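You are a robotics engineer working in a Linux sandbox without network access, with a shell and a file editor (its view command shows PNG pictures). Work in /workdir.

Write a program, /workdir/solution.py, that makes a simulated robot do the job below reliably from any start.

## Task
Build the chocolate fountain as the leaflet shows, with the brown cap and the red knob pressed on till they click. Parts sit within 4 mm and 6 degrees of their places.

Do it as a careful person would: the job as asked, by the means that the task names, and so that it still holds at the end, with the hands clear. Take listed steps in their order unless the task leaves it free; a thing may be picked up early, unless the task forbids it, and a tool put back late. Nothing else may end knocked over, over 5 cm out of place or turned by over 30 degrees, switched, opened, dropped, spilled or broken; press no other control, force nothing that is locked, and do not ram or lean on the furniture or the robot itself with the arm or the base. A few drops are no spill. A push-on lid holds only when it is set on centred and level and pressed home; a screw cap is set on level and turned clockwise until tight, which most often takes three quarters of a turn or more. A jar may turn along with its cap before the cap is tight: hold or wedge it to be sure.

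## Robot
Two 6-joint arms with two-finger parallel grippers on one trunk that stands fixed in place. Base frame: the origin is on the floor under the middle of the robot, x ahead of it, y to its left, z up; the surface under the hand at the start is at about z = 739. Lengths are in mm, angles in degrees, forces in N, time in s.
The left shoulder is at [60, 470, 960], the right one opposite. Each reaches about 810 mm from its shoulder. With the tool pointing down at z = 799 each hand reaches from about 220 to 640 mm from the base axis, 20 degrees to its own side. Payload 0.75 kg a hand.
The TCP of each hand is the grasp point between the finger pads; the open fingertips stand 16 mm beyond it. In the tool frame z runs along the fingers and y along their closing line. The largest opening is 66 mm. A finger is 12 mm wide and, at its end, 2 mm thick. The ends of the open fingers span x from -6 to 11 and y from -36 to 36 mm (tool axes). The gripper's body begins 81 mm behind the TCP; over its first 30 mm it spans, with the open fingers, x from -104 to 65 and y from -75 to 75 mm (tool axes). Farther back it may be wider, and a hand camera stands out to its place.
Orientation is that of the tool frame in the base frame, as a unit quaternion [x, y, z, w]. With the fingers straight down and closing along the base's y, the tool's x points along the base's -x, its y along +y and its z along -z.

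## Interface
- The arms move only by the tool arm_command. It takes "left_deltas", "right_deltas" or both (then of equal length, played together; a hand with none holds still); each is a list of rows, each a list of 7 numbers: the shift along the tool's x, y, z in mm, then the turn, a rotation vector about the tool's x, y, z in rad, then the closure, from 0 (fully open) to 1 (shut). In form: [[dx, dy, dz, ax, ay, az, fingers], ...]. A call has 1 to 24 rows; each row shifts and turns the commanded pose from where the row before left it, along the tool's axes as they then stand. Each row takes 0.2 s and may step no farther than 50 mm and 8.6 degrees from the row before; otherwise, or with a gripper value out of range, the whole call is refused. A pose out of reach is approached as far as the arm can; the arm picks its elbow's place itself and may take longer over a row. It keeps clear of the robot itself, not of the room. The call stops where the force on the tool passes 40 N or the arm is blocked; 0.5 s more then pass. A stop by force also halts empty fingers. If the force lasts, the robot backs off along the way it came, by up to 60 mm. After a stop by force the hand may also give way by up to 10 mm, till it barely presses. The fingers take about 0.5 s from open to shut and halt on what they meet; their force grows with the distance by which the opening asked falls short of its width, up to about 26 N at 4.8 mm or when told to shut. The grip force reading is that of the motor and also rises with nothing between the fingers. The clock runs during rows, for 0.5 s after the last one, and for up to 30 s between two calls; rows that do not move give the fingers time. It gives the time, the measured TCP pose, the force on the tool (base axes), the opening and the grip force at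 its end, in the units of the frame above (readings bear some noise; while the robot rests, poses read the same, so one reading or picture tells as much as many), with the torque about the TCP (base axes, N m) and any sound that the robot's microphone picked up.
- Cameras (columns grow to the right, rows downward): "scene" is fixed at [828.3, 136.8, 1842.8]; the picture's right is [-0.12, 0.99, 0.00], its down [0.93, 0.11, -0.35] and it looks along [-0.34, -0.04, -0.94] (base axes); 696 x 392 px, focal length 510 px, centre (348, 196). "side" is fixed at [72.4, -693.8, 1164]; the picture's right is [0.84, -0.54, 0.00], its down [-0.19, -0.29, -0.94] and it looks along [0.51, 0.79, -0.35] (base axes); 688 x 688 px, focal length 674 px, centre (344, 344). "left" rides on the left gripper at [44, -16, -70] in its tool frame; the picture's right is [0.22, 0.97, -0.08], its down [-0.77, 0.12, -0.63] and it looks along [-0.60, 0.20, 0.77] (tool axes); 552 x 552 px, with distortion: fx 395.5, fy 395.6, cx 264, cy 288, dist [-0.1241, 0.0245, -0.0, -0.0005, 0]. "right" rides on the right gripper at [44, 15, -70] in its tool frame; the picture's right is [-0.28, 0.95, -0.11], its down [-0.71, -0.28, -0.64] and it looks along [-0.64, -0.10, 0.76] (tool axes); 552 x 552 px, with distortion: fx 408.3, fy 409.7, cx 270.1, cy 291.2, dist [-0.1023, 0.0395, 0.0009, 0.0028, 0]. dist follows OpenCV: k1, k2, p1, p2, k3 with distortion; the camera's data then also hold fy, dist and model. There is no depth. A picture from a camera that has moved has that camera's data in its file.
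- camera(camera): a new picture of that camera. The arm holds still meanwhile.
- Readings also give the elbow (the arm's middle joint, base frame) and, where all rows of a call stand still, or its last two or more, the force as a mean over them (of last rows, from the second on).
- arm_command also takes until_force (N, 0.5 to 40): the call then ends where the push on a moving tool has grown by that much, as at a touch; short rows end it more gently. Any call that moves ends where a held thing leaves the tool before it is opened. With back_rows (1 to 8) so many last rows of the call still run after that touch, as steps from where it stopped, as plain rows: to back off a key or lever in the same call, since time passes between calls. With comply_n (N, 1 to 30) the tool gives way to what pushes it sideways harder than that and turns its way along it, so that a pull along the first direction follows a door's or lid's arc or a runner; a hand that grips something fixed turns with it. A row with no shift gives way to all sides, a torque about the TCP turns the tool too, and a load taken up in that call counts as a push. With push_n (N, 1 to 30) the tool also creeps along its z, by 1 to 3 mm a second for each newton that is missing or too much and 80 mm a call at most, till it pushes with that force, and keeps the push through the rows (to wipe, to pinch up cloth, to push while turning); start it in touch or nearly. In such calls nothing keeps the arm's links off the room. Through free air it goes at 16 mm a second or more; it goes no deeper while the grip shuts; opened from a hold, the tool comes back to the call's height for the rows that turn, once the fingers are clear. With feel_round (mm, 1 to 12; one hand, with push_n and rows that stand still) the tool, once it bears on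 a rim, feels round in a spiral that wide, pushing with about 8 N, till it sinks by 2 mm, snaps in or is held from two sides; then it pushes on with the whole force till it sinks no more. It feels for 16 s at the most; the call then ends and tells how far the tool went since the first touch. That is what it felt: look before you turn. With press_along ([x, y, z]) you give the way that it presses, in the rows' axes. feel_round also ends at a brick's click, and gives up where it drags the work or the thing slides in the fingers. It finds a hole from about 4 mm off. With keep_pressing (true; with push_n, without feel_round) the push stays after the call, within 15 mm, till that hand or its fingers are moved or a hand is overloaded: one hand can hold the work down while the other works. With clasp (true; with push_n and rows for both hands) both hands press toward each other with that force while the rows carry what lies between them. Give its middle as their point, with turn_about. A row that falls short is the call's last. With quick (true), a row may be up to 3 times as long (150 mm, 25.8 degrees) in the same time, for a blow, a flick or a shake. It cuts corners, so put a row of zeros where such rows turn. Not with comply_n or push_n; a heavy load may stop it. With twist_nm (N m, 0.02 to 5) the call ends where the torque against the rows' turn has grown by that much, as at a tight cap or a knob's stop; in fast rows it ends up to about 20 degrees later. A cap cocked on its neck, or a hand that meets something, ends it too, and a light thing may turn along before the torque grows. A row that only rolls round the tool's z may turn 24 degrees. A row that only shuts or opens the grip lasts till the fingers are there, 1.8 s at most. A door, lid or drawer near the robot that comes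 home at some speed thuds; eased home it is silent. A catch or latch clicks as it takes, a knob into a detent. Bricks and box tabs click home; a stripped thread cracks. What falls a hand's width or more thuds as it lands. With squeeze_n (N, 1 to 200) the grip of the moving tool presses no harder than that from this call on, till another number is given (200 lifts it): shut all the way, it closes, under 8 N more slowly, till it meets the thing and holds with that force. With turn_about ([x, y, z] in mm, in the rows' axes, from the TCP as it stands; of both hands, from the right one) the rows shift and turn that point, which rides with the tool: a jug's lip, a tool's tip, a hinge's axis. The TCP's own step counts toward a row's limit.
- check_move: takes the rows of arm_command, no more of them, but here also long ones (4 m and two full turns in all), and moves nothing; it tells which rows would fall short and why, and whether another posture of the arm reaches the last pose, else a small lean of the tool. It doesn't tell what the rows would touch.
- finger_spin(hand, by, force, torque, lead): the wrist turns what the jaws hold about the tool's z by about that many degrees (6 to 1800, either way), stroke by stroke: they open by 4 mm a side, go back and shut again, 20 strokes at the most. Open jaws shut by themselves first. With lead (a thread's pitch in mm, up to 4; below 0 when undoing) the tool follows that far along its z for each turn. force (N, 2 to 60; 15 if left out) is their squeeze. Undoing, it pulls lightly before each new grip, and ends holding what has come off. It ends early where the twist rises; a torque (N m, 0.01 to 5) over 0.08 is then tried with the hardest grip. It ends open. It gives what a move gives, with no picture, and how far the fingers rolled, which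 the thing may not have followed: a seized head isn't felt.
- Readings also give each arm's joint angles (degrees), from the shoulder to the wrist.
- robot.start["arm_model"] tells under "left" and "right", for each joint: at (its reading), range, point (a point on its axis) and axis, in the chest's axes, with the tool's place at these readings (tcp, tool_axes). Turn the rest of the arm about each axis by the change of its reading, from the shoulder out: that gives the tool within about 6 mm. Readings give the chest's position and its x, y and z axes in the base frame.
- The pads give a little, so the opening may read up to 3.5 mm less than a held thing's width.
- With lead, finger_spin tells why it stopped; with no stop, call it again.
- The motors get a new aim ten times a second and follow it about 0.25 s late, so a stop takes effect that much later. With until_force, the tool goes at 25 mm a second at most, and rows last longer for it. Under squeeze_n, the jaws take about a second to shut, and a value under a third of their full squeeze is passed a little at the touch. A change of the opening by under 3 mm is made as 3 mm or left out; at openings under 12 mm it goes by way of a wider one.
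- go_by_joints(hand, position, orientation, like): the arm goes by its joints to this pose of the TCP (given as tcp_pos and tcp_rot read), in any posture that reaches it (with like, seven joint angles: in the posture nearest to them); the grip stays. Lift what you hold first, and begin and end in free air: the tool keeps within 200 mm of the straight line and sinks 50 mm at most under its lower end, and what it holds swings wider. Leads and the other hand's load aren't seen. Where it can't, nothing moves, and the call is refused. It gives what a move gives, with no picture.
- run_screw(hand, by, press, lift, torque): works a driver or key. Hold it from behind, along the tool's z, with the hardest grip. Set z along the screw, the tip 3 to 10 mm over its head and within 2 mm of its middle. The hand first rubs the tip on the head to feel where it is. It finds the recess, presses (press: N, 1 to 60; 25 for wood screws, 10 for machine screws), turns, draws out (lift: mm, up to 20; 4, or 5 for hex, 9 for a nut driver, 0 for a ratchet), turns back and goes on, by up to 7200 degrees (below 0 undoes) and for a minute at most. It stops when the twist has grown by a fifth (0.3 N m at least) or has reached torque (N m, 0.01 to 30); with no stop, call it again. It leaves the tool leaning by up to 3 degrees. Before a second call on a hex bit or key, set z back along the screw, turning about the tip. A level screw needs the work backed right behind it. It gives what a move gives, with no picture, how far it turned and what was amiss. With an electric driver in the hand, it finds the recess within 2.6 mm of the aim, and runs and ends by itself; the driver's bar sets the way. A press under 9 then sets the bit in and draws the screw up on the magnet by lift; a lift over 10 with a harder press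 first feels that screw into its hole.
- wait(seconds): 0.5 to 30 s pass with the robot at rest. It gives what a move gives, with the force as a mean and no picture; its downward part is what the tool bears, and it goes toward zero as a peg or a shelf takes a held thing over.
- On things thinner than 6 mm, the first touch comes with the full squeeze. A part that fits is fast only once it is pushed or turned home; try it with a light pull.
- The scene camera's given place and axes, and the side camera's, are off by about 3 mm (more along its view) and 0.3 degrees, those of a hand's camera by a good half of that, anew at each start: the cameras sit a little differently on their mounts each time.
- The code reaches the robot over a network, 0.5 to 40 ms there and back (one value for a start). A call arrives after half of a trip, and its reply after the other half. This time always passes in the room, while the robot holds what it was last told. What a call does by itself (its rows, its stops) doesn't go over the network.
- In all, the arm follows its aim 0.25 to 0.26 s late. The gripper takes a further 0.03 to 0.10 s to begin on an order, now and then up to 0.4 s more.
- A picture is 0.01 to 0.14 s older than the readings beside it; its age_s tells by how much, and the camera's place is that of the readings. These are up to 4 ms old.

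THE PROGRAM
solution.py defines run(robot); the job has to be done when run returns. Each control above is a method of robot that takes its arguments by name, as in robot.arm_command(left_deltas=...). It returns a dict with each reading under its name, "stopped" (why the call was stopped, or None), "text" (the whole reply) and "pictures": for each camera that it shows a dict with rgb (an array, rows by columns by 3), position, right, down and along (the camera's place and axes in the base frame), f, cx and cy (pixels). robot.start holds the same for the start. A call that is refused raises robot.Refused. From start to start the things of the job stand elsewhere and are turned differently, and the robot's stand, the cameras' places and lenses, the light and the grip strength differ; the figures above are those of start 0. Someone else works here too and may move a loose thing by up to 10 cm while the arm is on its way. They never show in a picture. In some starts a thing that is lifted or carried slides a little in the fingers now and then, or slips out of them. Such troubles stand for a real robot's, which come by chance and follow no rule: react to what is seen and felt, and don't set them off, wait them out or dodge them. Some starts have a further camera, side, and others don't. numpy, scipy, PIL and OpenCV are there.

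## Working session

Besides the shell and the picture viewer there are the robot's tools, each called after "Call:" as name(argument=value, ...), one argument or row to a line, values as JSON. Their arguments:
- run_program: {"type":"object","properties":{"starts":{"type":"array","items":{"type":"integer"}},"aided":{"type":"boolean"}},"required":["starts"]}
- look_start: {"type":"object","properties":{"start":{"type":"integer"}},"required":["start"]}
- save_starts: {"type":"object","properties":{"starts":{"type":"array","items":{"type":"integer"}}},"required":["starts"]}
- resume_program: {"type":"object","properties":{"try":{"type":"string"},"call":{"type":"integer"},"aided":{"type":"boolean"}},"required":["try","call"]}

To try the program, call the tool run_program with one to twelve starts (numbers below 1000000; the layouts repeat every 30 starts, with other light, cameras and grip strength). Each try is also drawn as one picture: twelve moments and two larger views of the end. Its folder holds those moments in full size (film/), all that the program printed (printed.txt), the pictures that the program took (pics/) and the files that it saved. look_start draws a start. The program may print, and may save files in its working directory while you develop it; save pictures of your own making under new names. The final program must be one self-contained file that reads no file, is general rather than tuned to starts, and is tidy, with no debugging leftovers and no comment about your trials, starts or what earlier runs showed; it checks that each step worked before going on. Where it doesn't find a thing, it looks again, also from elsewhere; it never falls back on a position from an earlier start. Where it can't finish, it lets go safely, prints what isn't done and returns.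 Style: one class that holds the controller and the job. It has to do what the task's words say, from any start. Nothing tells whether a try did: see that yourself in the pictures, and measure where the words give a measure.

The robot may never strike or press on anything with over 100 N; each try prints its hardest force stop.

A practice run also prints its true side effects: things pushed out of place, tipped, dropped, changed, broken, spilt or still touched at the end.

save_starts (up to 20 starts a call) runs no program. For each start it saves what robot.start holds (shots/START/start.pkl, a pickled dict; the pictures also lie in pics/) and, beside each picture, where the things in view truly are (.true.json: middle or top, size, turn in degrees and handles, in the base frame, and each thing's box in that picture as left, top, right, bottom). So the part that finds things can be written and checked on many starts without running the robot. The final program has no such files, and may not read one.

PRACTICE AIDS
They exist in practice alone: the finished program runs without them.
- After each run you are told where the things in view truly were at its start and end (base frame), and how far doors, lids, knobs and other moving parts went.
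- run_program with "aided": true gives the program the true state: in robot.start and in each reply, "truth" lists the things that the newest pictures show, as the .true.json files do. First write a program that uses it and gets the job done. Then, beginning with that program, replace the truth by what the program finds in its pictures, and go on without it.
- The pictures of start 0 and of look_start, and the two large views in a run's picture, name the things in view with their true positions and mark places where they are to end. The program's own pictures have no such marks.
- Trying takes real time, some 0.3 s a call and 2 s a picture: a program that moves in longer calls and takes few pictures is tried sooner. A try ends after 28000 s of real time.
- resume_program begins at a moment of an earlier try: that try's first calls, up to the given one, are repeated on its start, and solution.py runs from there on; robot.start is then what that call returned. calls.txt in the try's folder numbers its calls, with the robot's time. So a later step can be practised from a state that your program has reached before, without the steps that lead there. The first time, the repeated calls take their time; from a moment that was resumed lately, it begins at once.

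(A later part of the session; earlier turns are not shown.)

```bash
cd /workdir; ls; ls src dev tmp | head -100; wc -l src/*; cat dev/mk.sh; cat src/a_head.py
```

```text
dev
pics
runs
shots
solution.py
src
start0
tmp
dev:
__pycache__
boxfit.py
fing.py
fr.py
geo.py
geo2.py
grip1.py
job.py
kin1.py
lib0.py
mk.sh
off.py
reach.py
sheet.py
t1.py
t2.py
t3.py
t4.py
t5.py
t6.py
vis0.py

src:
a_head.py
b_see.py
c_find.py
d_plan.py
e_move.py
f_job.py

tmp:
a.png
b.png
geo2.pkl
k1.pkl
map0.pkl
map1.pkl
map12.pkl
map16.pkl
map2.pkl
map21.pkl
map26.pkl
map28.pkl
o1
poses.pkl
r1.pkl
r2.pkl
sc0.png
sc12.png
sc18.png
sc6.png
  243 src/a_head.py
  464 src/b_see.py
  240 src/c_find.py
  229 src/d_plan.py
   74 src/e_move.py
  143 src/f_job.py
 1393 total
#!/bin/bash
cd /workdir; cat src/[a-z]_*.py > dev/job.py
"""Builds the chocolate fountain with two arms.

The hand cameras find the parts by their outlines. One Kalman filter holds the
poses of all things together with the errors of the arms' readings, and every
picture refines it. Lengths are in mm, angles in degrees, poses are 4 x 4
matrices and twists are (shift, rotation vector in rad).
"""
from contextlib import suppress
from itertools import combinations, product
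from types import SimpleNamespace as Record

import cv2
import numpy as np
from numpy.linalg import inv, norm
from scipy.spatial import ConvexHull
from scipy.spatial.transform import Rotation

X, Y, Z = 0, 1, 2
DEG = np.pi / 180


def shift(x=0.0, y=0.0, z=0.0):
    """Pose(s) of a translation."""
    step = np.stack(np.broadcast_arrays(x, y, z), -1)
    pose = np.tile(np.eye(4), step.shape[:-1] + (1, 1))
    pose[..., :3, 3] = step
    return pose


def turn(axis, angle):
    """Pose(s) of a rotation about a coordinate axis."""
    angle = np.asarray(angle) * DEG
    i, j = (axis + 1) % 3, (axis + 2) % 3
    pose = np.tile(np.eye(4), angle.shape + (1, 1))
    pose[..., i, i] = pose[..., j, j] = np.cos(angle)
    pose[..., j, i] = np.sin(angle)
    pose[..., i, j] = -np.sin(angle)
    return pose


def from_twist(twist):
    pose = shift(*twist[:3])
    pose[:3, :3] = cv2.Rodrigues(np.array(twist[3:6], float))[0]
    return pose


def to_twist(pose):
    return np.r_[pose[:3, 3], Rotation.from_matrix(pose[:3, :3]).as_rotvec()]


def adjoint(pose):
    """Matrix that takes a twist from the pose's own axes to the outer ones."""
    matrix = np.zeros((6, 6))
    matrix[:3, :3] = matrix[3:, 3:] = pose[:3, :3]
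    matrix[:3, 3:] = np.cross(pose[:3, 3], pose[:3, :3].T).T
    return matrix


def moved(pose, points):
    return points @ np.swapaxes(pose[..., :3, :3], -1, -2) + pose[..., None, :3, 3]


def unit(vectors):
    return vectors / (norm(vectors, axis=-1, keepdims=True) + 1e-12)


def wrapped(angle):
    return (angle + 180) % 360 - 180


def lathe(*profile, at=(0, 0), solid=True, pitch=0):
    """A piece turned about z; its (r, z) profile runs outwards, up and inwards.

    One that isn't solid is a hole; one with a pitch is a screw's flight within that profile.
    """
    profile, at = np.array(profile, float), np.r_[at, 0.0]
    (_, low), (radius, high) = profile.min(0), profile.max(0)
    return Record(profile=profile, at=at, solid=solid, pitch=pitch, field=None,
                  extent=at + [(-radius, -radius, low), (radius, radius, high)])


def ring(inner, outer, height):
    return lathe((inner, 0), (outer, 0), (outer, height), (inner, height), (inner, 0))


def tier(rim, low, high):
    return lathe((rim, 0), (low, 6.1), (high, 12.3), (23.55, 18.4), (23.55, 28), (19.6, 28),
                 (19.6, 14.4), (23.55, 14.4))


def convex(*corners):
    """A convex piece with its face planes and sharp edges."""
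    hull = ConvexHull(np.array(corners, float))
    edges = [hull.points[np.delete(hull.simplices[i], k)]
             for (i, k), j in np.ndenumerate(hull.neighbors)
             if i < j and hull.equations[i, :3] @ hull.equations[j, :3] < 0.999]
    return Record(profile=None, planes=np.unique(hull.equations.round(6), axis=0),
                  edges=np.array(edges), faces=hull.points[hull.simplices], solid=True,
                  extent=np.array([hull.min_bound, hull.max_bound]))


def box(xs, ys, zs):
    return convex(*product(xs, ys, zs))


# The arms.
HANDS = ("left", "right")
OTHER = {"left": "right", "right": "left"}
SIDE = {"left": 1, "right": -1}
SHOULDER = {hand: np.array([60.0, 470.0 * SIDE[hand], 960.0]) for hand in HANDS}
UPPER_ARM, FOREARM, WRIST_TO_TCP, ELBOW_OFFSET = 305.85, 300.0, 199.75, 11.23
JOINT_LOW = np.array([-170, -95, 28, -150, -100, -165])
JOINT_HIGH = np.array([170, 67, 160, 150, 121, 165])
FULL_GAP = 66.0
SAG = 7.0  # the tool comes to rest about this far under its command
STANDOFF = 55.0  # from here an open hand goes straight in, and to here it backs off
HOVER = 22.0  # a part is brought this high over its host
BASIN_RIM = [79.0, 20.0]

# The gripper in the tool frame; a finger's y counts outwards from its pad.
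FINGER_SILHOUETTE = np.array([(-21.1, 4.87, -40), (-1.29, -0.34, 15.48), (8.62, -0.09, 15.72),
                              (8.11, 2.3, 15.84), (20.17, 24.05, -40)])
FINGER = [
    convex(*product((-2, 9.3), (0, 3), (16,)), (-26, 6, -52), (25, 4, -52), (-26, 28, -52), (24, 30, -52)),
    box((-32, 24), (7, 34), (-72, -43)),
]
PALM = [
    box((-35, 17), (-80, 80), (-100, -72)),
    box((-35, 35), (-36, 36), (-200, -100)),
    convex(*product((-110, -60), (-25, 25), (-140, -92)), *product((-35,), (-25, 25), (-160, -120))),
]
CAMERA_BODY = box((-23, 23), (-23, 23), (-30, 2))
FOREARM_BODY = box((-34, 34), (-34, 34), (-240, 30))
ROBOT_SHELF = box((-200, 175), (-700, 700), (780, 905))

# How far the readings may be off: joints, arm base, camera mount, and a rest
# that changes with the posture.
JOINT_ERROR = np.array([0.8, 0.8, 0.8, 2.5, 2.5, 2.5]) * DEG
FOOT_ERROR = np.r_[4, 4, 4, np.array([0.4, 0.4, 0.1]) * DEG]
MOUNT_ERROR = np.r_[2, 2, 4, np.full(3, 0.2 * DEG)]
WOBBLE_ERROR = np.r_[np.full(3, 0.35), np.full(3, 0.1 * DEG)]
ARM_ERROR = np.r_[JOINT_ERROR, FOOT_ERROR, MOUNT_ERROR, WOBBLE_ERROR]
JOINTS, FOOT, MOUNT, WOBBLE = (
    {hand: slice(24 * i + k, 24 * i + k + 6) for i, hand in enumerate(HANDS)} for k in (0, 6, 12, 18))
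TABLE, SCALE, FIRST_THING = 48, 49, 50

# The things at their nominal size, each standing on z = 0.
HUB, PIN, RECESS = (-45.86, 0.0), (81.35, -38.5), (81.33, 32.75)
SHAPES = {
    "base": [
        lathe((65.3, 22.35), (65.3, 57.2), (61.5, 61.3), (14.35, 61.3), (14.35, 85.8),
              (12.04, 88.5), (7.07, 88.5), (4.5, 78), (0, 78), at=HUB),
        lathe((3.6, 22.35), (3.6, 30.9), (2.5, 32.2), (0, 32.2), at=PIN),
        lathe((21.55, 22.35), (21.54, 22.35), (21.54, 9.4), (0, 9.4), at=RECESS, solid=False),
        box((-118, 118), (-72.2, 72.2), (2, 22.35)),
    ],
    "basin": [lathe((15.13, 0), (66, 0), (82.6, 28), (82.6, 32.8), (79.6, 32.8), (79.6, 28),
                    (73, 12), (66, 5), (60, 3.8), (15.13, 3.8), (15.13, 0))],
    "seal": [ring(15.1, 24.06, 9.7)],
    "tube": [lathe((15, 0), (25.9, 0), (25.9, 4.8), (17.9, 4.8), (17.9, 131), (15, 131), (15, 0))],
    "long spacer": [ring(19, 23.5, 32.8)],
    "short spacer": [ring(19, 23.5, 24.05)],
    "large tier": [tier(63.3, 56.9, 51.1)],
    "medium tier": [tier(50.8, 45.6, 40.3)],
    "small tier": [tier(39.3, 35.1, 31.1)],
    "crown": [lathe((19.2, 0), (23.8, 0), (23.8, 9.9), (27.9, 25), (24.9, 25), (20.7, 9.9),
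                    (19.2, 9.9), (19.2, 0))],
    "auger": [lathe((0, 0), (3.87, 0), (3.87, 168.6), (0, 168.6)),
              lathe((0, 14), (13.1, 14), (13.1, 121), (0, 121), pitch=18.0)],
    "guide": [lathe((4.5, 0), (12.8, 0), (12.8, 5.65), (17.5, 5.65), (17.5, 8.4), (9.1, 8.4),
                    (9.1, 28.9), (4.5, 28.9), (4.5, 0))],
    "cap": [lathe((4, 0), (10.45, 0), (10.45, 15.9), (6.75, 20.25), (0, 20.25))],
    "cup": [lathe((0, 0), (20, 0), (20, 67.4), (17, 67.4), (17, 3), (0, 3))],
    "knob": [lathe((4, 0), (15.3, 0), (15.3, 14.5), (13.6, 16.45), (0, 16.45))],
    "block": [box((-33.7, 33.7), (-33.7, 33.7), (0, 57.1)),
              lathe((14.31, 57.1), (14.3, 57.1), (14.3, 6), (0, 6), solid=False)],
}


def looks(*circles, bright=(0.35, 9), red=(0, 1.35), yaws=(), centre=(0, 0)):
    """What gives a thing away: its level circles (r, z) and its colour against the table's."""
    return Record(circles=circles, colour=np.array([bright, red]), yaws=yaws, centre=centre)


GRID_CORNER, GRID_SHAPE = np.array([150.0, -700.0]), (390, 740)  # the table in cells of 2 mm
LOOKS = {
    "base": looks((65.3, 57.2), (61.5, 61.3), (13, 87), yaws=range(0, 360, 5), centre=HUB),
    "basin": looks((82.6, 32.8), (79.6, 32.8), (15.13, 3.8)),
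    "block": looks((33.7, 57.1), (14.3, 57.1), (13, 70), (13, 90), (13, 105), (13, 120),
                   red=(1.05, 2), yaws=range(0, 90, 6)),
    "large tier": looks((63.3, 0), (23.55, 28), (19.6, 28)),
    "tube": looks((25.9, 4.8), (17.9, 131), (15, 131)),
    "cup": looks((20, 0), (20, 67.4), (17, 67.4)),
    "seal": looks((24.06, 9.7), (15.1, 9.7), (24.06, 0), red=(1.7, 9)),
    "knob": looks((15.3, 0), (15.3, 14.5), (13.6, 16.45), red=(1.7, 9)),
    "medium tier": looks((50.8, 0), (23.55, 28), (19.6, 28)),
    "small tier": looks((39.3, 0), (23.55, 28), (19.6, 28)),
    "long spacer": looks((23.5, 32.8), (19, 32.8), (23.5, 0), bright=(0, 0.62)),
    "short spacer": looks((23.5, 24.05), (19, 24.05), (23.5, 0), bright=(0, 0.62)),
    "guide": looks((17.5, 8.4), (9.1, 28.9), (4.5, 28.9), bright=(0.95, 9)),
    "cap": looks((10.45, 0), (10.45, 15.9), (6.75, 20.25), bright=(0, 0.65), red=(1.2, 2.4)),
    "crown": looks((27.9, 25), (24.9, 25), (19.2, 9.9), (23.8, 0)),
}

# Where each hand looks over the table from: x, y on its own side, and the tool's outward tilt.
SURVEY = [(220, 330, 0), (220, 140, 0), (350, 130, 0), (470, 170, 12), (360, 320, 0),
          (500, 350, 12), (500, 530, 12), (370, 520, 0), (230, 510, 0)]
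SURVEY_HEIGHT, PARKED = 1010.0, (260, 440, 0)


def step(kind, width, grip, seat, host="tube", mouth=131.0, lead=0.0, drop=0.0, at=HUB, pad=8.0, click=False):
    """One step of the leaflet.

    The part is taken where it is `width` wide, at its height `grip`, by the pads' point at tool
    z `pad`. Its height `lead` meets the `host` at that one's height `mouth`, and its foot ends at
    the base's point `at` and height `seat`. It may slide the last `drop` by itself.
    """
    return Record(kind=kind, width=width, grip=grip, seat=seat, host=host, mouth=mouth, lead=lead,
                  drop=drop, at=at, pad=pad, click=click)


STEPS = [
    step("basin", 3, 24, 61.3, "base", 88.5, drop=3),
    step("seal", 48, 6, 65.1, "base", 88.5, drop=10, pad=12),
    step("tube", 35.8, 95, 74.8, "base", 88.5, pad=4),
    step("long spacer", 47, 25, 79.6, drop=50, pad=10),
    step("large tier", 47, 25, 98.2, lead=14.4, drop=35, pad=12),
    step("short spacer", 47, 15, 126.2, drop=20),
    step("medium tier", 47, 25, 135.8, lead=14.4, drop=10, pad=12),
    step("short spacer", 47, 15, 163.8, drop=10),
    step("small tier", 47, 25, 173.3, lead=14.4, drop=3, pad=12),
    step("crown", 52, 17, 201.3),
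    step("auger", 7.7, 158, 77, lead=14, drop=20),
    step("guide", 18.2, 22, 200.2, "auger", 168.6, drop=28, pad=11),
    step("cap", 20.9, 12, 232, "auger", 168.6, drop=8, pad=11, click=True),
    step("cup", 40, 48, 9.4, "base", 22.35, drop=3, at=RECESS),
    step("knob", 30.6, 10, 22.6, "base", 32.2, at=PIN, pad=11, click=True),
]
STEP_OF = {entry.kind: entry for entry in STEPS}


class Stuck(Exception):
    """A move or a step can't be done as planned."""
```

```bash
cd /workdir; cat src/b_see.py
```

```text
class FountainJob:
    """The controller and the job."""

    def __init__(self, robot):
        self.robot = robot
        self.reading = robot.start
        self.things = []
        self.state = np.r_[np.zeros(48), 739.0, 1.0]
        self.cov = np.diag(np.r_[ARM_ERROR, ARM_ERROR, 8.0, 0.03] ** 2)
        self.last_look = {hand: self.joints(hand) for hand in HANDS}
        self.command = {hand: self.read_pose(hand) for hand in HANDS}
        self.closure = dict.fromkeys(HANDS, 0.0)
        self.mounts = {}
        self.parts = []
        self.clicks = 0

    # ---------------------------------------------------------------- kinematics

    def joints(self, hand, reading=None):
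        angles = np.array((reading or self.reading)[hand + "_joint angles"])
        return np.delete(angles, 2) * np.where([1, 0, 0, 1, 0, 1], -SIDE[hand], 1)

    def read_pose(self, hand, reading=None):
        reading = reading or self.reading
        pose = shift(*reading[hand + "_tcp_pos"])
        pose[:3, :3] = Rotation.from_quat(reading[hand + "_tcp_rot"]).as_matrix()
        return pose

    @staticmethod
    def chain(hand, q):
        """Frames of the six joints and of the tool for joint angles q."""
        q = np.moveaxis(q, -1, 0)
        frames = [shift(*SHOULDER[hand]) @ turn(Z, q[0])]
        for link in (turn(Y, q[1] + ELBOW_OFFSET), shift(z=UPPER_ARM) @ turn(Y, q[2] - ELBOW_OFFSET),
                     shift(z=FOREARM) @ turn(Z, q[3]), turn(Y, q[4]), turn(Z, q[5]), shift(z=WRIST_TO_TCP)):
            frames.append(frames[-1] @ link)
        return frames

    def foot_error(self, hand):
        return shift(*SHOULDER[hand]) @ from_twist(self.state[FOOT[hand]]) @ shift(*-SHOULDER[hand])

    def true_chain(self, hand, q):
        foot = self.foot_error(hand)
        return [foot @ frame for frame in self.chain(hand, q + self.state[JOINTS[hand]] / DEG)]

    def likeness(self, hand, q):
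        """How much of the posture's own error at the last picture still holds at q."""
        return np.exp(-(norm(q - self.last_look[hand]) / 20) ** 2)

    def tool_frame(self, hand, reading=None):
        """True pose of the tool, and its twist for a change in each of the filter's states."""
        q = self.joints(hand, reading)
        frames = self.true_chain(hand, q)
        rounding = inv(self.chain(hand, q)[-1]) @ self.read_pose(hand, reading)
        pose = frames[-1] @ rounding @ from_twist(self.state[WOBBLE[hand]] * self.likeness(hand, q))
        basis = np.zeros((6, len(self.cov)))
        basis[:, JOINTS[hand]] = np.transpose([adjoint(frame)[:, 3 + axis]
                                               for frame, axis in zip(frames, (Z, Y, Y, Z, Y, Z))])
        basis[:, FOOT[hand]] = adjoint(shift(*SHOULDER[hand]))
        basis[:, WOBBLE[hand]] = adjoint(pose)
        return pose, basis

    def tool(self, hand):
        return self.tool_frame(hand)[0]

    # -------------------------------------------------------------------- filter

    @property
    def scale(self):
        return self.state[SCALE]

    @property
    def table(self):
        return self.state[TABLE]

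    def carrier_frame(self, carrier):
        """Frame of what bears a thing: a hand, another thing, or the table (None)."""
        if carrier in HANDS:
            return self.tool_frame(carrier)
        if carrier:
            return self.thing_frame(carrier)
        basis = np.zeros((6, len(self.cov)))
        basis[Z, TABLE] = 1
        return shift(z=self.table), basis

    def thing_frame(self, thing):
        pose, basis = self.carrier_frame(thing.carrier)
        pose = pose @ thing.local
        basis[:, thing.slot] = adjoint(pose)
        return pose, basis

    def pose(self, thing):
        return self.carrier_frame(thing.carrier)[0] @ thing.local

    @staticmethod
    def new_thing(kind, local, pieces=None):
        """A thing on the table that the filter doesn't hold yet."""
        pieces = pieces or SHAPES[kind]
        points = np.vstack([piece.edges.reshape(-1, 3) if piece.profile is None else
                            np.vstack([np.insert(piece.profile * (sign, 1), 1, 0, 1) + piece.at for sign in (-1, 1)])
                            for piece in pieces])
        middle = (points.min(0) + points.max(0)) / 2
        return Record(kind=kind, pieces=pieces, carrier=None, local=local, slot=None, middle=middle,
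                      bound=norm(points - middle, axis=1).max(), radius=norm(points[:, :2], axis=1).max(),
                      height=points[:, Z].max(), score=0.0)

    def adopt(self, thing, spread):
        thing.slot = slice(len(self.cov), len(self.cov) + 6)
        self.cov = np.pad(self.cov, (0, 6))
        self.things.append(thing)
        self.loosen(thing, spread)

    def attach(self, thing, carrier, pose, spread):
        """From now on the thing rides on the carrier, at about this pose."""
        thing.carrier = carrier
        thing.local = inv(self.carrier_frame(carrier)[0]) @ pose
        self.cov[thing.slot, :] = self.cov[:, thing.slot] = 0
        self.loosen(thing, spread)

    def loosen(self, thing, spread):
        """Allows for a move of (sideways, upward, tilt, spin) in the thing's own axes."""
        side, up, tilt, spin = spread
        self.cov[thing.slot, thing.slot] += np.diag([side, side, up, tilt * DEG, tilt * DEG, spin * DEG]) ** 2

    def change_posture(self, hand, q):
        kept, slot = self.likeness(hand, q), WOBBLE[hand]
        self.state[slot] *= kept
        self.cov[slot, :] *= kept
        self.cov[:, slot] *= kept
        self.cov[slot, slot] += (1 - kept ** 2) * np.diag(WOBBLE_ERROR ** 2)
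        self.last_look[hand] = q

    def correct(self, link, information, pull):
        """Kalman update by a measurement of link @ state, given in information form."""
        cross = self.cov @ link.T
        gain = cross @ inv(np.eye(len(link)) + information @ link @ cross)
        step = gain @ pull
        self.cov -= gain @ information @ cross.T
        self.cov = (self.cov + self.cov.T) / 2
        self.state += step[:FIRST_THING]
        for thing in self.things:
            thing.local = thing.local @ from_twist(step[thing.slot])

    # ------------------------------------------------------------------ pictures

    def make_view(self, camera, picture, reading):
        """A picture with its edges and, for eight directions, the distance to the nearest one."""
        given = shift(*picture["position"])
        given[:3, :3] = Rotation.from_matrix(np.c_[picture["right"], picture["down"], picture["along"]]).as_matrix()
        rgb = np.asarray(picture["rgb"], np.float32)
        opponent = np.array([[1, 1, 1], [0.9, -0.9, 0], [0.45, 0.45, -0.9]], np.float32) * 8
        tone = cv2.GaussianBlur(np.sqrt(rgb + 10) @ opponent.T, (0, 0), 0.7)
        dx, dy = (cv2.Sobel(tone, cv2.CV_32F, *order) / 8 for order in ((1, 0), (0, 1)))
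        strength = np.sqrt((dx ** 2 + dy ** 2).sum(2))
        grain = max(0.45, float(np.percentile(strength, 40)))
        edges = cv2.Canny((dx * 64).astype(np.int16), (dy * 64).astype(np.int16),
                          64 * 2.2 * grain, 64 * 3.5 * grain, L2gradient=True) > 0
        angle = np.arctan2(2 * (dx * dy).sum(2), (dx ** 2 - dy ** 2).sum(2)) / 2
        gaps = []
        for k in range(8):
            alike = edges & (np.abs(np.cos(angle - k * np.pi / 8)) > np.cos(20 * DEG))
            gap = cv2.distanceTransform((~alike).astype(np.uint8), cv2.DIST_L2, 3)
            gaps.append(np.minimum(gap * 4, 255).astype(np.uint8))
        view = Record(camera=camera, reading=reading, given=given, rgb=rgb.astype(np.uint8), tone=tone, grain=grain,
                      gaps=np.array(gaps), edge_pixels=np.argwhere(edges)[:, ::-1].astype(float),
                      edge_angles=angle[edges], edge_strength=strength[edges], size=np.array(edges.shape[::-1]),
                      focal=np.array([picture["f"], picture.get("fy", picture["f"])]),
                      centre=np.array([picture["cx"], picture["cy"]]) - 0.5,
                      dist=np.array(picture.get("dist", np.zeros(5)), float))
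        self.place_view(view)
        return view

    def place_view(self, view):
        """Sets the camera's true pose from the filter's present state."""
        view.pose, view.basis = view.given, np.zeros((6, len(self.cov)))
        if view.camera in HANDS:
            mount = MOUNT[view.camera]
            tool, view.basis = self.tool_frame(view.camera, view.reading)
            view.pose = (tool @ inv(self.read_pose(view.camera, view.reading)) @ view.given
                         @ from_twist(self.state[mount]))
            view.basis[:, mount] = adjoint(view.pose)

    @staticmethod
    def pixels(view, points):
        """Pixels of points given in the camera's frame."""
        depth = np.maximum(points[..., Z], 1)
        u, v = points[..., X] / depth, points[..., Y] / depth
        k1, k2, p1, p2, k3 = view.dist
        r2 = np.minimum(u * u + v * v, 1.6)
        radial = 1 + r2 * (k1 + r2 * (k2 + r2 * k3)) + 2 * np.clip(p1 * v + p2 * u, -0.1, 0.1)
        return np.stack([u * radial + p2 * r2, v * radial + p1 * r2], -1) * view.focal + view.centre

    @staticmethod
    def rays(view, pixels):
        matrix = np.r_[np.c_[np.diag(view.focal), view.centre], [[0, 0, 1]]]
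        flat = cv2.undistortPoints(pixels[:, None], matrix, view.dist)[:, 0]
        return np.c_[flat, np.ones(len(flat))] @ view.pose[:3, :3].T

    @staticmethod
    def in_frame(view, pixels):
        return ((pixels > 3) & (pixels < view.size - 4)).all(-1)

    @staticmethod
    def piece_outline(piece, eye, step):
        """Points and tangents on the creases and silhouettes of a piece, as seen from the eye."""
        points, tangents = [], []

        def add_line(start, end):
            count = max(1, int(norm(end - start) / step))
            points.append(start + np.outer((np.arange(count) + 0.5) / count, end - start))
            tangents.append(np.tile(unit(end - start), (count, 1)))

        if piece.profile is None:
            for edge in piece.edges:
                add_line(*edge)
            return np.vstack(points), np.vstack(tangents)
        if piece.pitch:
            (radius, low), (_, high), rise = *piece.profile[1:3], piece.pitch / (2 * np.pi)
            angles = np.arange(low / rise, high / rise, step / radius)
            cos, sin = radius * np.cos(angles), radius * np.sin(angles)
            return np.c_[cos, sin, rise * angles], unit(np.c_[-sin, cos, rise + 0 * angles])
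        profile, eye = piece.profile, eye - piece.at
        normals = unit(np.diff(profile, axis=0))[:, ::-1] * (1, -1)
        swing = normals[:, 0] * np.hypot(*eye[:2])
        facing = normals[:, 1] * (eye[Z] - profile[:-1, 1]) - normals[:, 0] * profile[:-1, 0]
        bearing, closed = np.arctan2(eye[Y], eye[X]), (profile[0] == profile[-1]).all()
        for i, (radius, height) in enumerate(profile[:-1]):
            if abs(facing[i]) < abs(swing[i]):
                for angle in bearing + np.array([-1, 1]) * np.arccos(-facing[i] / swing[i]):
                    add_line(*profile[i:i + 2, [0, 0, 1]] * (np.cos(angle), np.sin(angle), 1))
            count = max(12, int(2 * np.pi * radius / step)) if radius else 0
            angles = np.arange(count) * 2 * np.pi / max(count, 1)
            before, after = (swing[k] * np.cos(angles) + facing[k] > 0 for k in (i - 1, i))
            if i == 0 and not closed:
                shown = after & piece.solid
            else:
                shown = before | after if normals[i] @ normals[i - 1] < 0.85 else before != after
            cos, sin = np.cos(angles[shown] + bearing), np.sin(angles[shown] + bearing)
            points.append(np.stack([radius * cos, radius * sin, height + 0 * cos], 1))
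            tangents.append(np.stack([-sin, cos, 0 * cos], 1))
        return np.vstack(points) + piece.at, np.vstack(tangents)

    @staticmethod
    def piece_hides(piece, points, eye):
        """Which of the points lie behind the piece."""
        length = norm(eye - points, axis=1, keepdims=True)
        ray = (eye - points) / length
        with np.errstate(divide="ignore", invalid="ignore"):
            if piece.profile is None:
                slope = ray @ piece.planes[:, :3].T
                reach = -(points @ piece.planes[:, :3].T + piece.planes[:, 3] + 0.1) / slope
                entry = np.where(slope < 0, reach, -np.inf).max(1)
                return (entry > 0) & (entry < np.where(slope > 0, reach, length).min(1))
            points = points - piece.at
            (r, z), (dr, dz) = piece.profile[:-1].T, np.diff(piece.profile, axis=0).T
            dz = np.where(dz == 0, 1e-3, dz)
            radius, flare = r + dr / dz * (points[:, 2:] - z), dr / dz * ray[:, 2:]
            a = (ray[:, :2] ** 2).sum(1, keepdims=True) - flare ** 2
            b = (points[:, :2] * ray[:, :2]).sum(1, keepdims=True) - radius * flare
            c = (points[:, :2] ** 2).sum(1, keepdims=True) - radius ** 2
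            reach = (-b + np.array([-1, 1])[:, None, None] * np.sqrt(b * b - a * c)) / a
            share = (points[:, 2:] + reach * ray[:, 2:] - z) / dz
            crossed = (share >= 0) & (share <= 1)
            hidden = (crossed & (reach > 0.4) & (reach < length)).any((0, 2))
        if piece.pitch:
            ends = np.maximum([np.where(crossed, reach, 1e3).min((0, 2)), np.where(crossed, reach, 0).max((0, 2))], 0.4)
            x, y, z = np.moveaxis(points + ends[..., None] * ray, -1, 0)
            winding = np.floor(z / piece.pitch - np.unwrap(np.arctan2(y, x), axis=0) / (2 * np.pi))
            hidden &= winding[0] != winding[1]
        return hidden

    @staticmethod
    def finger_poses(gap):
        return [np.diag([1, sign, 1, 1]) @ shift(y=gap / 2) for sign in (-1, 1)]

    def screens(self, view):
        """All that may hide something in this view, with its pose in the camera's frame."""
        to_camera, sized = inv(view.pose), np.diag([self.scale] * 3 + [1])
        screens = [Record(thing=thing, pose=to_camera @ self.pose(thing) @ sized, pieces=thing.pieces,
                          middle=thing.middle, bound=thing.bound) for thing in self.things]
        for hand in HANDS:
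            tool = to_camera @ self.tool_frame(hand, view.reading)[0]
            screens += [Record(thing=None, pose=tool @ finger, pieces=FINGER, middle=np.array([0, 10, -35]), bound=60)
                        for finger in self.finger_poses(view.reading[hand + "_finger_gap"] - 1)]
            if hand != view.camera:
                screens.append(Record(thing=None, pose=tool, pieces=PALM, middle=np.array([-20, 0, -125]), bound=110))
        for screen in screens:
            screen.inverse = inv(screen.pose)
        return screens

    def unhidden(self, points, screens, but=None):
        """Which of the points, given in the camera's frame, no screen hides."""
        shown = np.ones(len(points), bool)
        sight = unit(points)
        for screen in screens:
            if but is not None and screen.thing is but:
                continue
            middle = moved(screen.pose, screen.middle[None])[0]
            along = np.maximum(sight @ middle, 0)
            near = shown & (middle @ middle - along ** 2 < (screen.bound * 1.05) ** 2)
            if near.any():
                local = moved(screen.inverse, points[near])
                shown[near] = ~np.any([self.piece_hides(piece, local, screen.inverse[:3, 3])
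                                       for piece in screen.pieces], axis=0)
        return shown

    def outline(self, view, thing, relative, screens, spacing=4.0):
        """The visible outline of a thing whose pose in the camera's frame is relative, or None."""
        middle = moved(relative, thing.middle[None] * self.scale)[0]
        distance = norm(middle)
        if distance > thing.bound and np.arccos(middle[Z] / distance) - np.arcsin(thing.bound / distance) > 0.85:
            return None
        eye = inv(relative)[:3, 3] / self.scale
        step = max(spacing * distance / view.focal[0], thing.bound / 25)
        points, tangents = map(np.vstack, zip(*[self.piece_outline(piece, eye, step) for piece in thing.pieces]))
        own = ~np.any([self.piece_hides(piece, points, eye) for piece in thing.pieces], axis=0)
        points, tangents = points[own] * self.scale, tangents[own]
        seen = moved(relative, points)
        shown = self.in_frame(view, self.pixels(view, seen))
        shown[shown] = self.unhidden(seen[shown], screens, thing)
        if shown.sum() < 8:
            return None
        return Record(points=points[shown], tangents=tangents[shown], share=shown.mean(),
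                      mm_per_px=distance / view.focal[0])

    def draw(self, view, outline, relative):
        """Pixels and normals of an outline, and the pixels' flow with the thing's twist and scale."""
        seen = moved(relative, outline.points)
        pixels = self.pixels(view, seen)
        slope = np.swapaxes(self.pixels(view, seen[:, None] + 0.01 * relative[:3, :3].T) - pixels[:, None], 1, 2) * 100
        normals = unit((slope @ outline.tangents[..., None])[:, ::-1, 0] * (-1, 1))
        flow = np.concatenate([slope, np.cross(outline.points[:, None], slope),
                               slope @ outline.points[..., None] / self.scale], 2)
        return pixels, normals, flow

    @staticmethod
    def edge_fit(view, pixels, normals, tolerance):
        """For each pixel, from 0 to 1, how near an edge with that normal lies."""
        direction = np.rint(np.arctan2(normals[..., Y], normals[..., X]) * 8 / np.pi).astype(int) % 8
        column, row = np.moveaxis(np.clip(pixels + 0.5, 0, view.size - 1).astype(int), -1, 0)
        return np.exp(-0.5 * (np.arange(256) / 4 / tolerance) ** 2)[view.gaps[direction, row, column]]

    @staticmethod
    def edge_peaks(view, pixels, normals, reach):
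        """Offsets and weights of the edges that cross each normal within reach."""
        offsets = np.arange(-reach - 1, reach + 2)
        line = pixels[:, None] + offsets[:, None] * normals[:, None]
        aside = normals[:, None, ::-1] * (-1.3, 1.3)
        tones = np.mean([cv2.remap(view.tone, (line + k * aside).astype(np.float32), None, cv2.INTER_LINEAR,
                                   borderMode=cv2.BORDER_REPLICATE) for k in (-1, 0, 1)], axis=0)
        slope = norm(np.diff(tones, axis=1), axis=2)
        before, here, after = slope[:, :-2], slope[:, 1:-1], slope[:, 2:]
        peak = (here > before) & (here >= after)
        fraction = 0.5 * (before - after) / np.minimum(before - 2 * here + after, -1e-6)
        return (offsets[1:-2] + 0.5 + np.where(peak, fraction, 0),
                peak * np.clip((here / view.grain - 1.8) / 4, 0, 1))

    def rough_twists(self, view, outline, relative, prior):
        """A few twists within the prior that lay the outline near edges."""
        pixels, normals, flow = (array[::len(array) // 120 + 1] for array in self.draw(view, outline, relative))
        values, vectors = np.linalg.eigh(prior)
        root = vectors * np.sqrt(np.maximum(values, 0))
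        flow = flow @ root
        spread = np.sqrt((flow ** 2).sum() / len(flow) / 2)
        if spread < 1.5:
            return np.zeros((1, 7)), spread
        random = np.random.default_rng(0)
        best, width = np.zeros((1, 7)), 1.3
        while True:
            tries = np.repeat(best, 2400 // len(best), 0)
            tries = np.vstack([best, tries + width * random.normal(size=tries.shape)])
            flows = (tries @ flow.reshape(-1, 7).T).reshape(len(tries), -1, 2)
            tolerance = max(1.2, width * spread / 9)
            merit = self.edge_fit(view, pixels + flows, normals, tolerance).mean(1) - 0.004 * (tries ** 2).sum(1)
            kept = []
            for i in np.argsort(-merit)[:150]:
                if len(kept) < 8 and all(np.abs(flows[i] - flows[k]).mean() > 1.2 * tolerance for k in kept):
                    kept.append(i)
            best, width = tries[kept], width / 2
            if width * spread < 2.5:
                return best[:3] @ root.T, spread

    def refine(self, view, outline, relative, prior, twist):
        """Draws the outline onto the edges, beginning at the given twist and change of scale."""
        noise = 0.4 + 0.08 / outline.mm_per_px
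        worth = min(1.0, 20 * np.sqrt(outline.share) / len(outline.points))
        rows = np.arange(len(outline.points))
        for tolerances in ((3.0, 2.3, 1.8), (1.5, 1.2, 1.2)):
            sized = Record(points=outline.points * (1 + twist[6] / self.scale), tangents=outline.tangents)
            pixels, normals, flow = self.draw(view, sized, relative @ from_twist(twist))
            slope = (normals[:, None] @ flow)[:, 0]
            offsets, weights = self.edge_peaks(view, pixels, normals, 6)
            offsets = offsets + (slope @ twist)[:, None]
            for tolerance in tolerances:
                tolerance = np.hypot(tolerance, 0.2 / outline.mm_per_px)
                fits = weights * np.exp(-0.5 * ((offsets - (slope @ twist)[:, None]) / tolerance) ** 2)
                chosen = fits.argmax(1)
                weighted = slope.T * fits[rows, chosen] * worth / noise ** 2
                information, pull = weighted @ slope, weighted @ offsets[rows, chosen]
                strain = np.linalg.solve(np.eye(7) + information @ prior, pull)
                twist = prior @ strain
        return Record(twist=twist, information=information, pull=pull, score=fits[rows, chosen].mean(),
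                      surprise=twist @ strain, share=outline.share)

    def measure(self, view, thing, screens):
        """Matches one thing in one view and, if it fits, corrects the filter. None if out of sight."""
        self.place_view(view)
        pose, basis = self.thing_frame(thing)
        relative = inv(view.pose) @ pose
        outline = self.outline(view, thing, relative, screens)
        if outline is None or outline.share < 0.12:
            return None
        link = np.vstack([adjoint(inv(pose)) @ (basis - view.basis), np.eye(1, len(self.cov), SCALE)])
        prior = link @ self.cov @ link.T
        twists, spread = self.rough_twists(view, outline, relative, prior)
        if spread > 3 and outline.share < 0.3:
            return None
        matches = []
        for twist in twists:
            if twist.any():
                twist = self.refine(view, outline, relative, prior, twist).twist
                outline = self.outline(view, thing, relative @ from_twist(twist), screens) or outline
            matches.append(self.refine(view, outline, relative, prior, twist))
        match = max(matches, key=lambda match: match.score - 0.004 * match.surprise)
        match.spread = spread
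        match.good = match.score > (0.5 if spread > 3 else 0.42) and match.surprise < 30
        if match.good:
            self.correct(link, match.information, match.pull)
        return match

    def study(self, view, things):
        """Measures the things in a hand's view, in the given order."""
        self.change_posture(view.camera, self.joints(view.camera, view.reading))
        self.place_view(view)
        screens, matches = self.screens(view), []
        for thing in things:
            matches.append(self.measure(view, thing, screens))
            if matches[-1] and matches[-1].good and matches[-1].spread > 3:
                self.place_view(view)
                screens = self.screens(view)
        return matches

    def calibrate_mount(self, view):
        """Corrects the camera's place on its hand by the silhouette of the open fingers."""
        hand = view.camera
        corners = np.array([moved(finger, FINGER_SILHOUETTE)
                            for finger in self.finger_poses(view.reading[hand + "_finger_gap"])])
        edges = np.stack([corners[:, :-1], corners[:, 1:]], 2).reshape(-1, 2, 3)
        points = np.linspace(edges[:, 0], edges[:, 1], 22)[1:-1].reshape(-1, 3)
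        tangents = np.tile(unit(edges[:, 1] - edges[:, 0]), (20, 1))
        self.place_view(view)
        tool, basis = self.tool_frame(hand, view.reading)
        relative = inv(view.pose) @ tool
        shown = self.in_frame(view, self.pixels(view, moved(relative, points)))
        outline = Record(points=points[shown], tangents=tangents[shown], share=0.01, mm_per_px=0.2)
        link = np.pad(adjoint(inv(tool)) @ (basis - view.basis), ((0, 1), (0, 0)))
        prior = link @ self.cov @ link.T
        match = max((self.refine(view, outline, relative, prior, twist)
                     for twist in self.rough_twists(view, outline, relative, prior)[0]), key=lambda match: match.score)
        if match.score > 0.7:
            self.correct(link, match.information, match.pull)
        return match.score > 0.7
```

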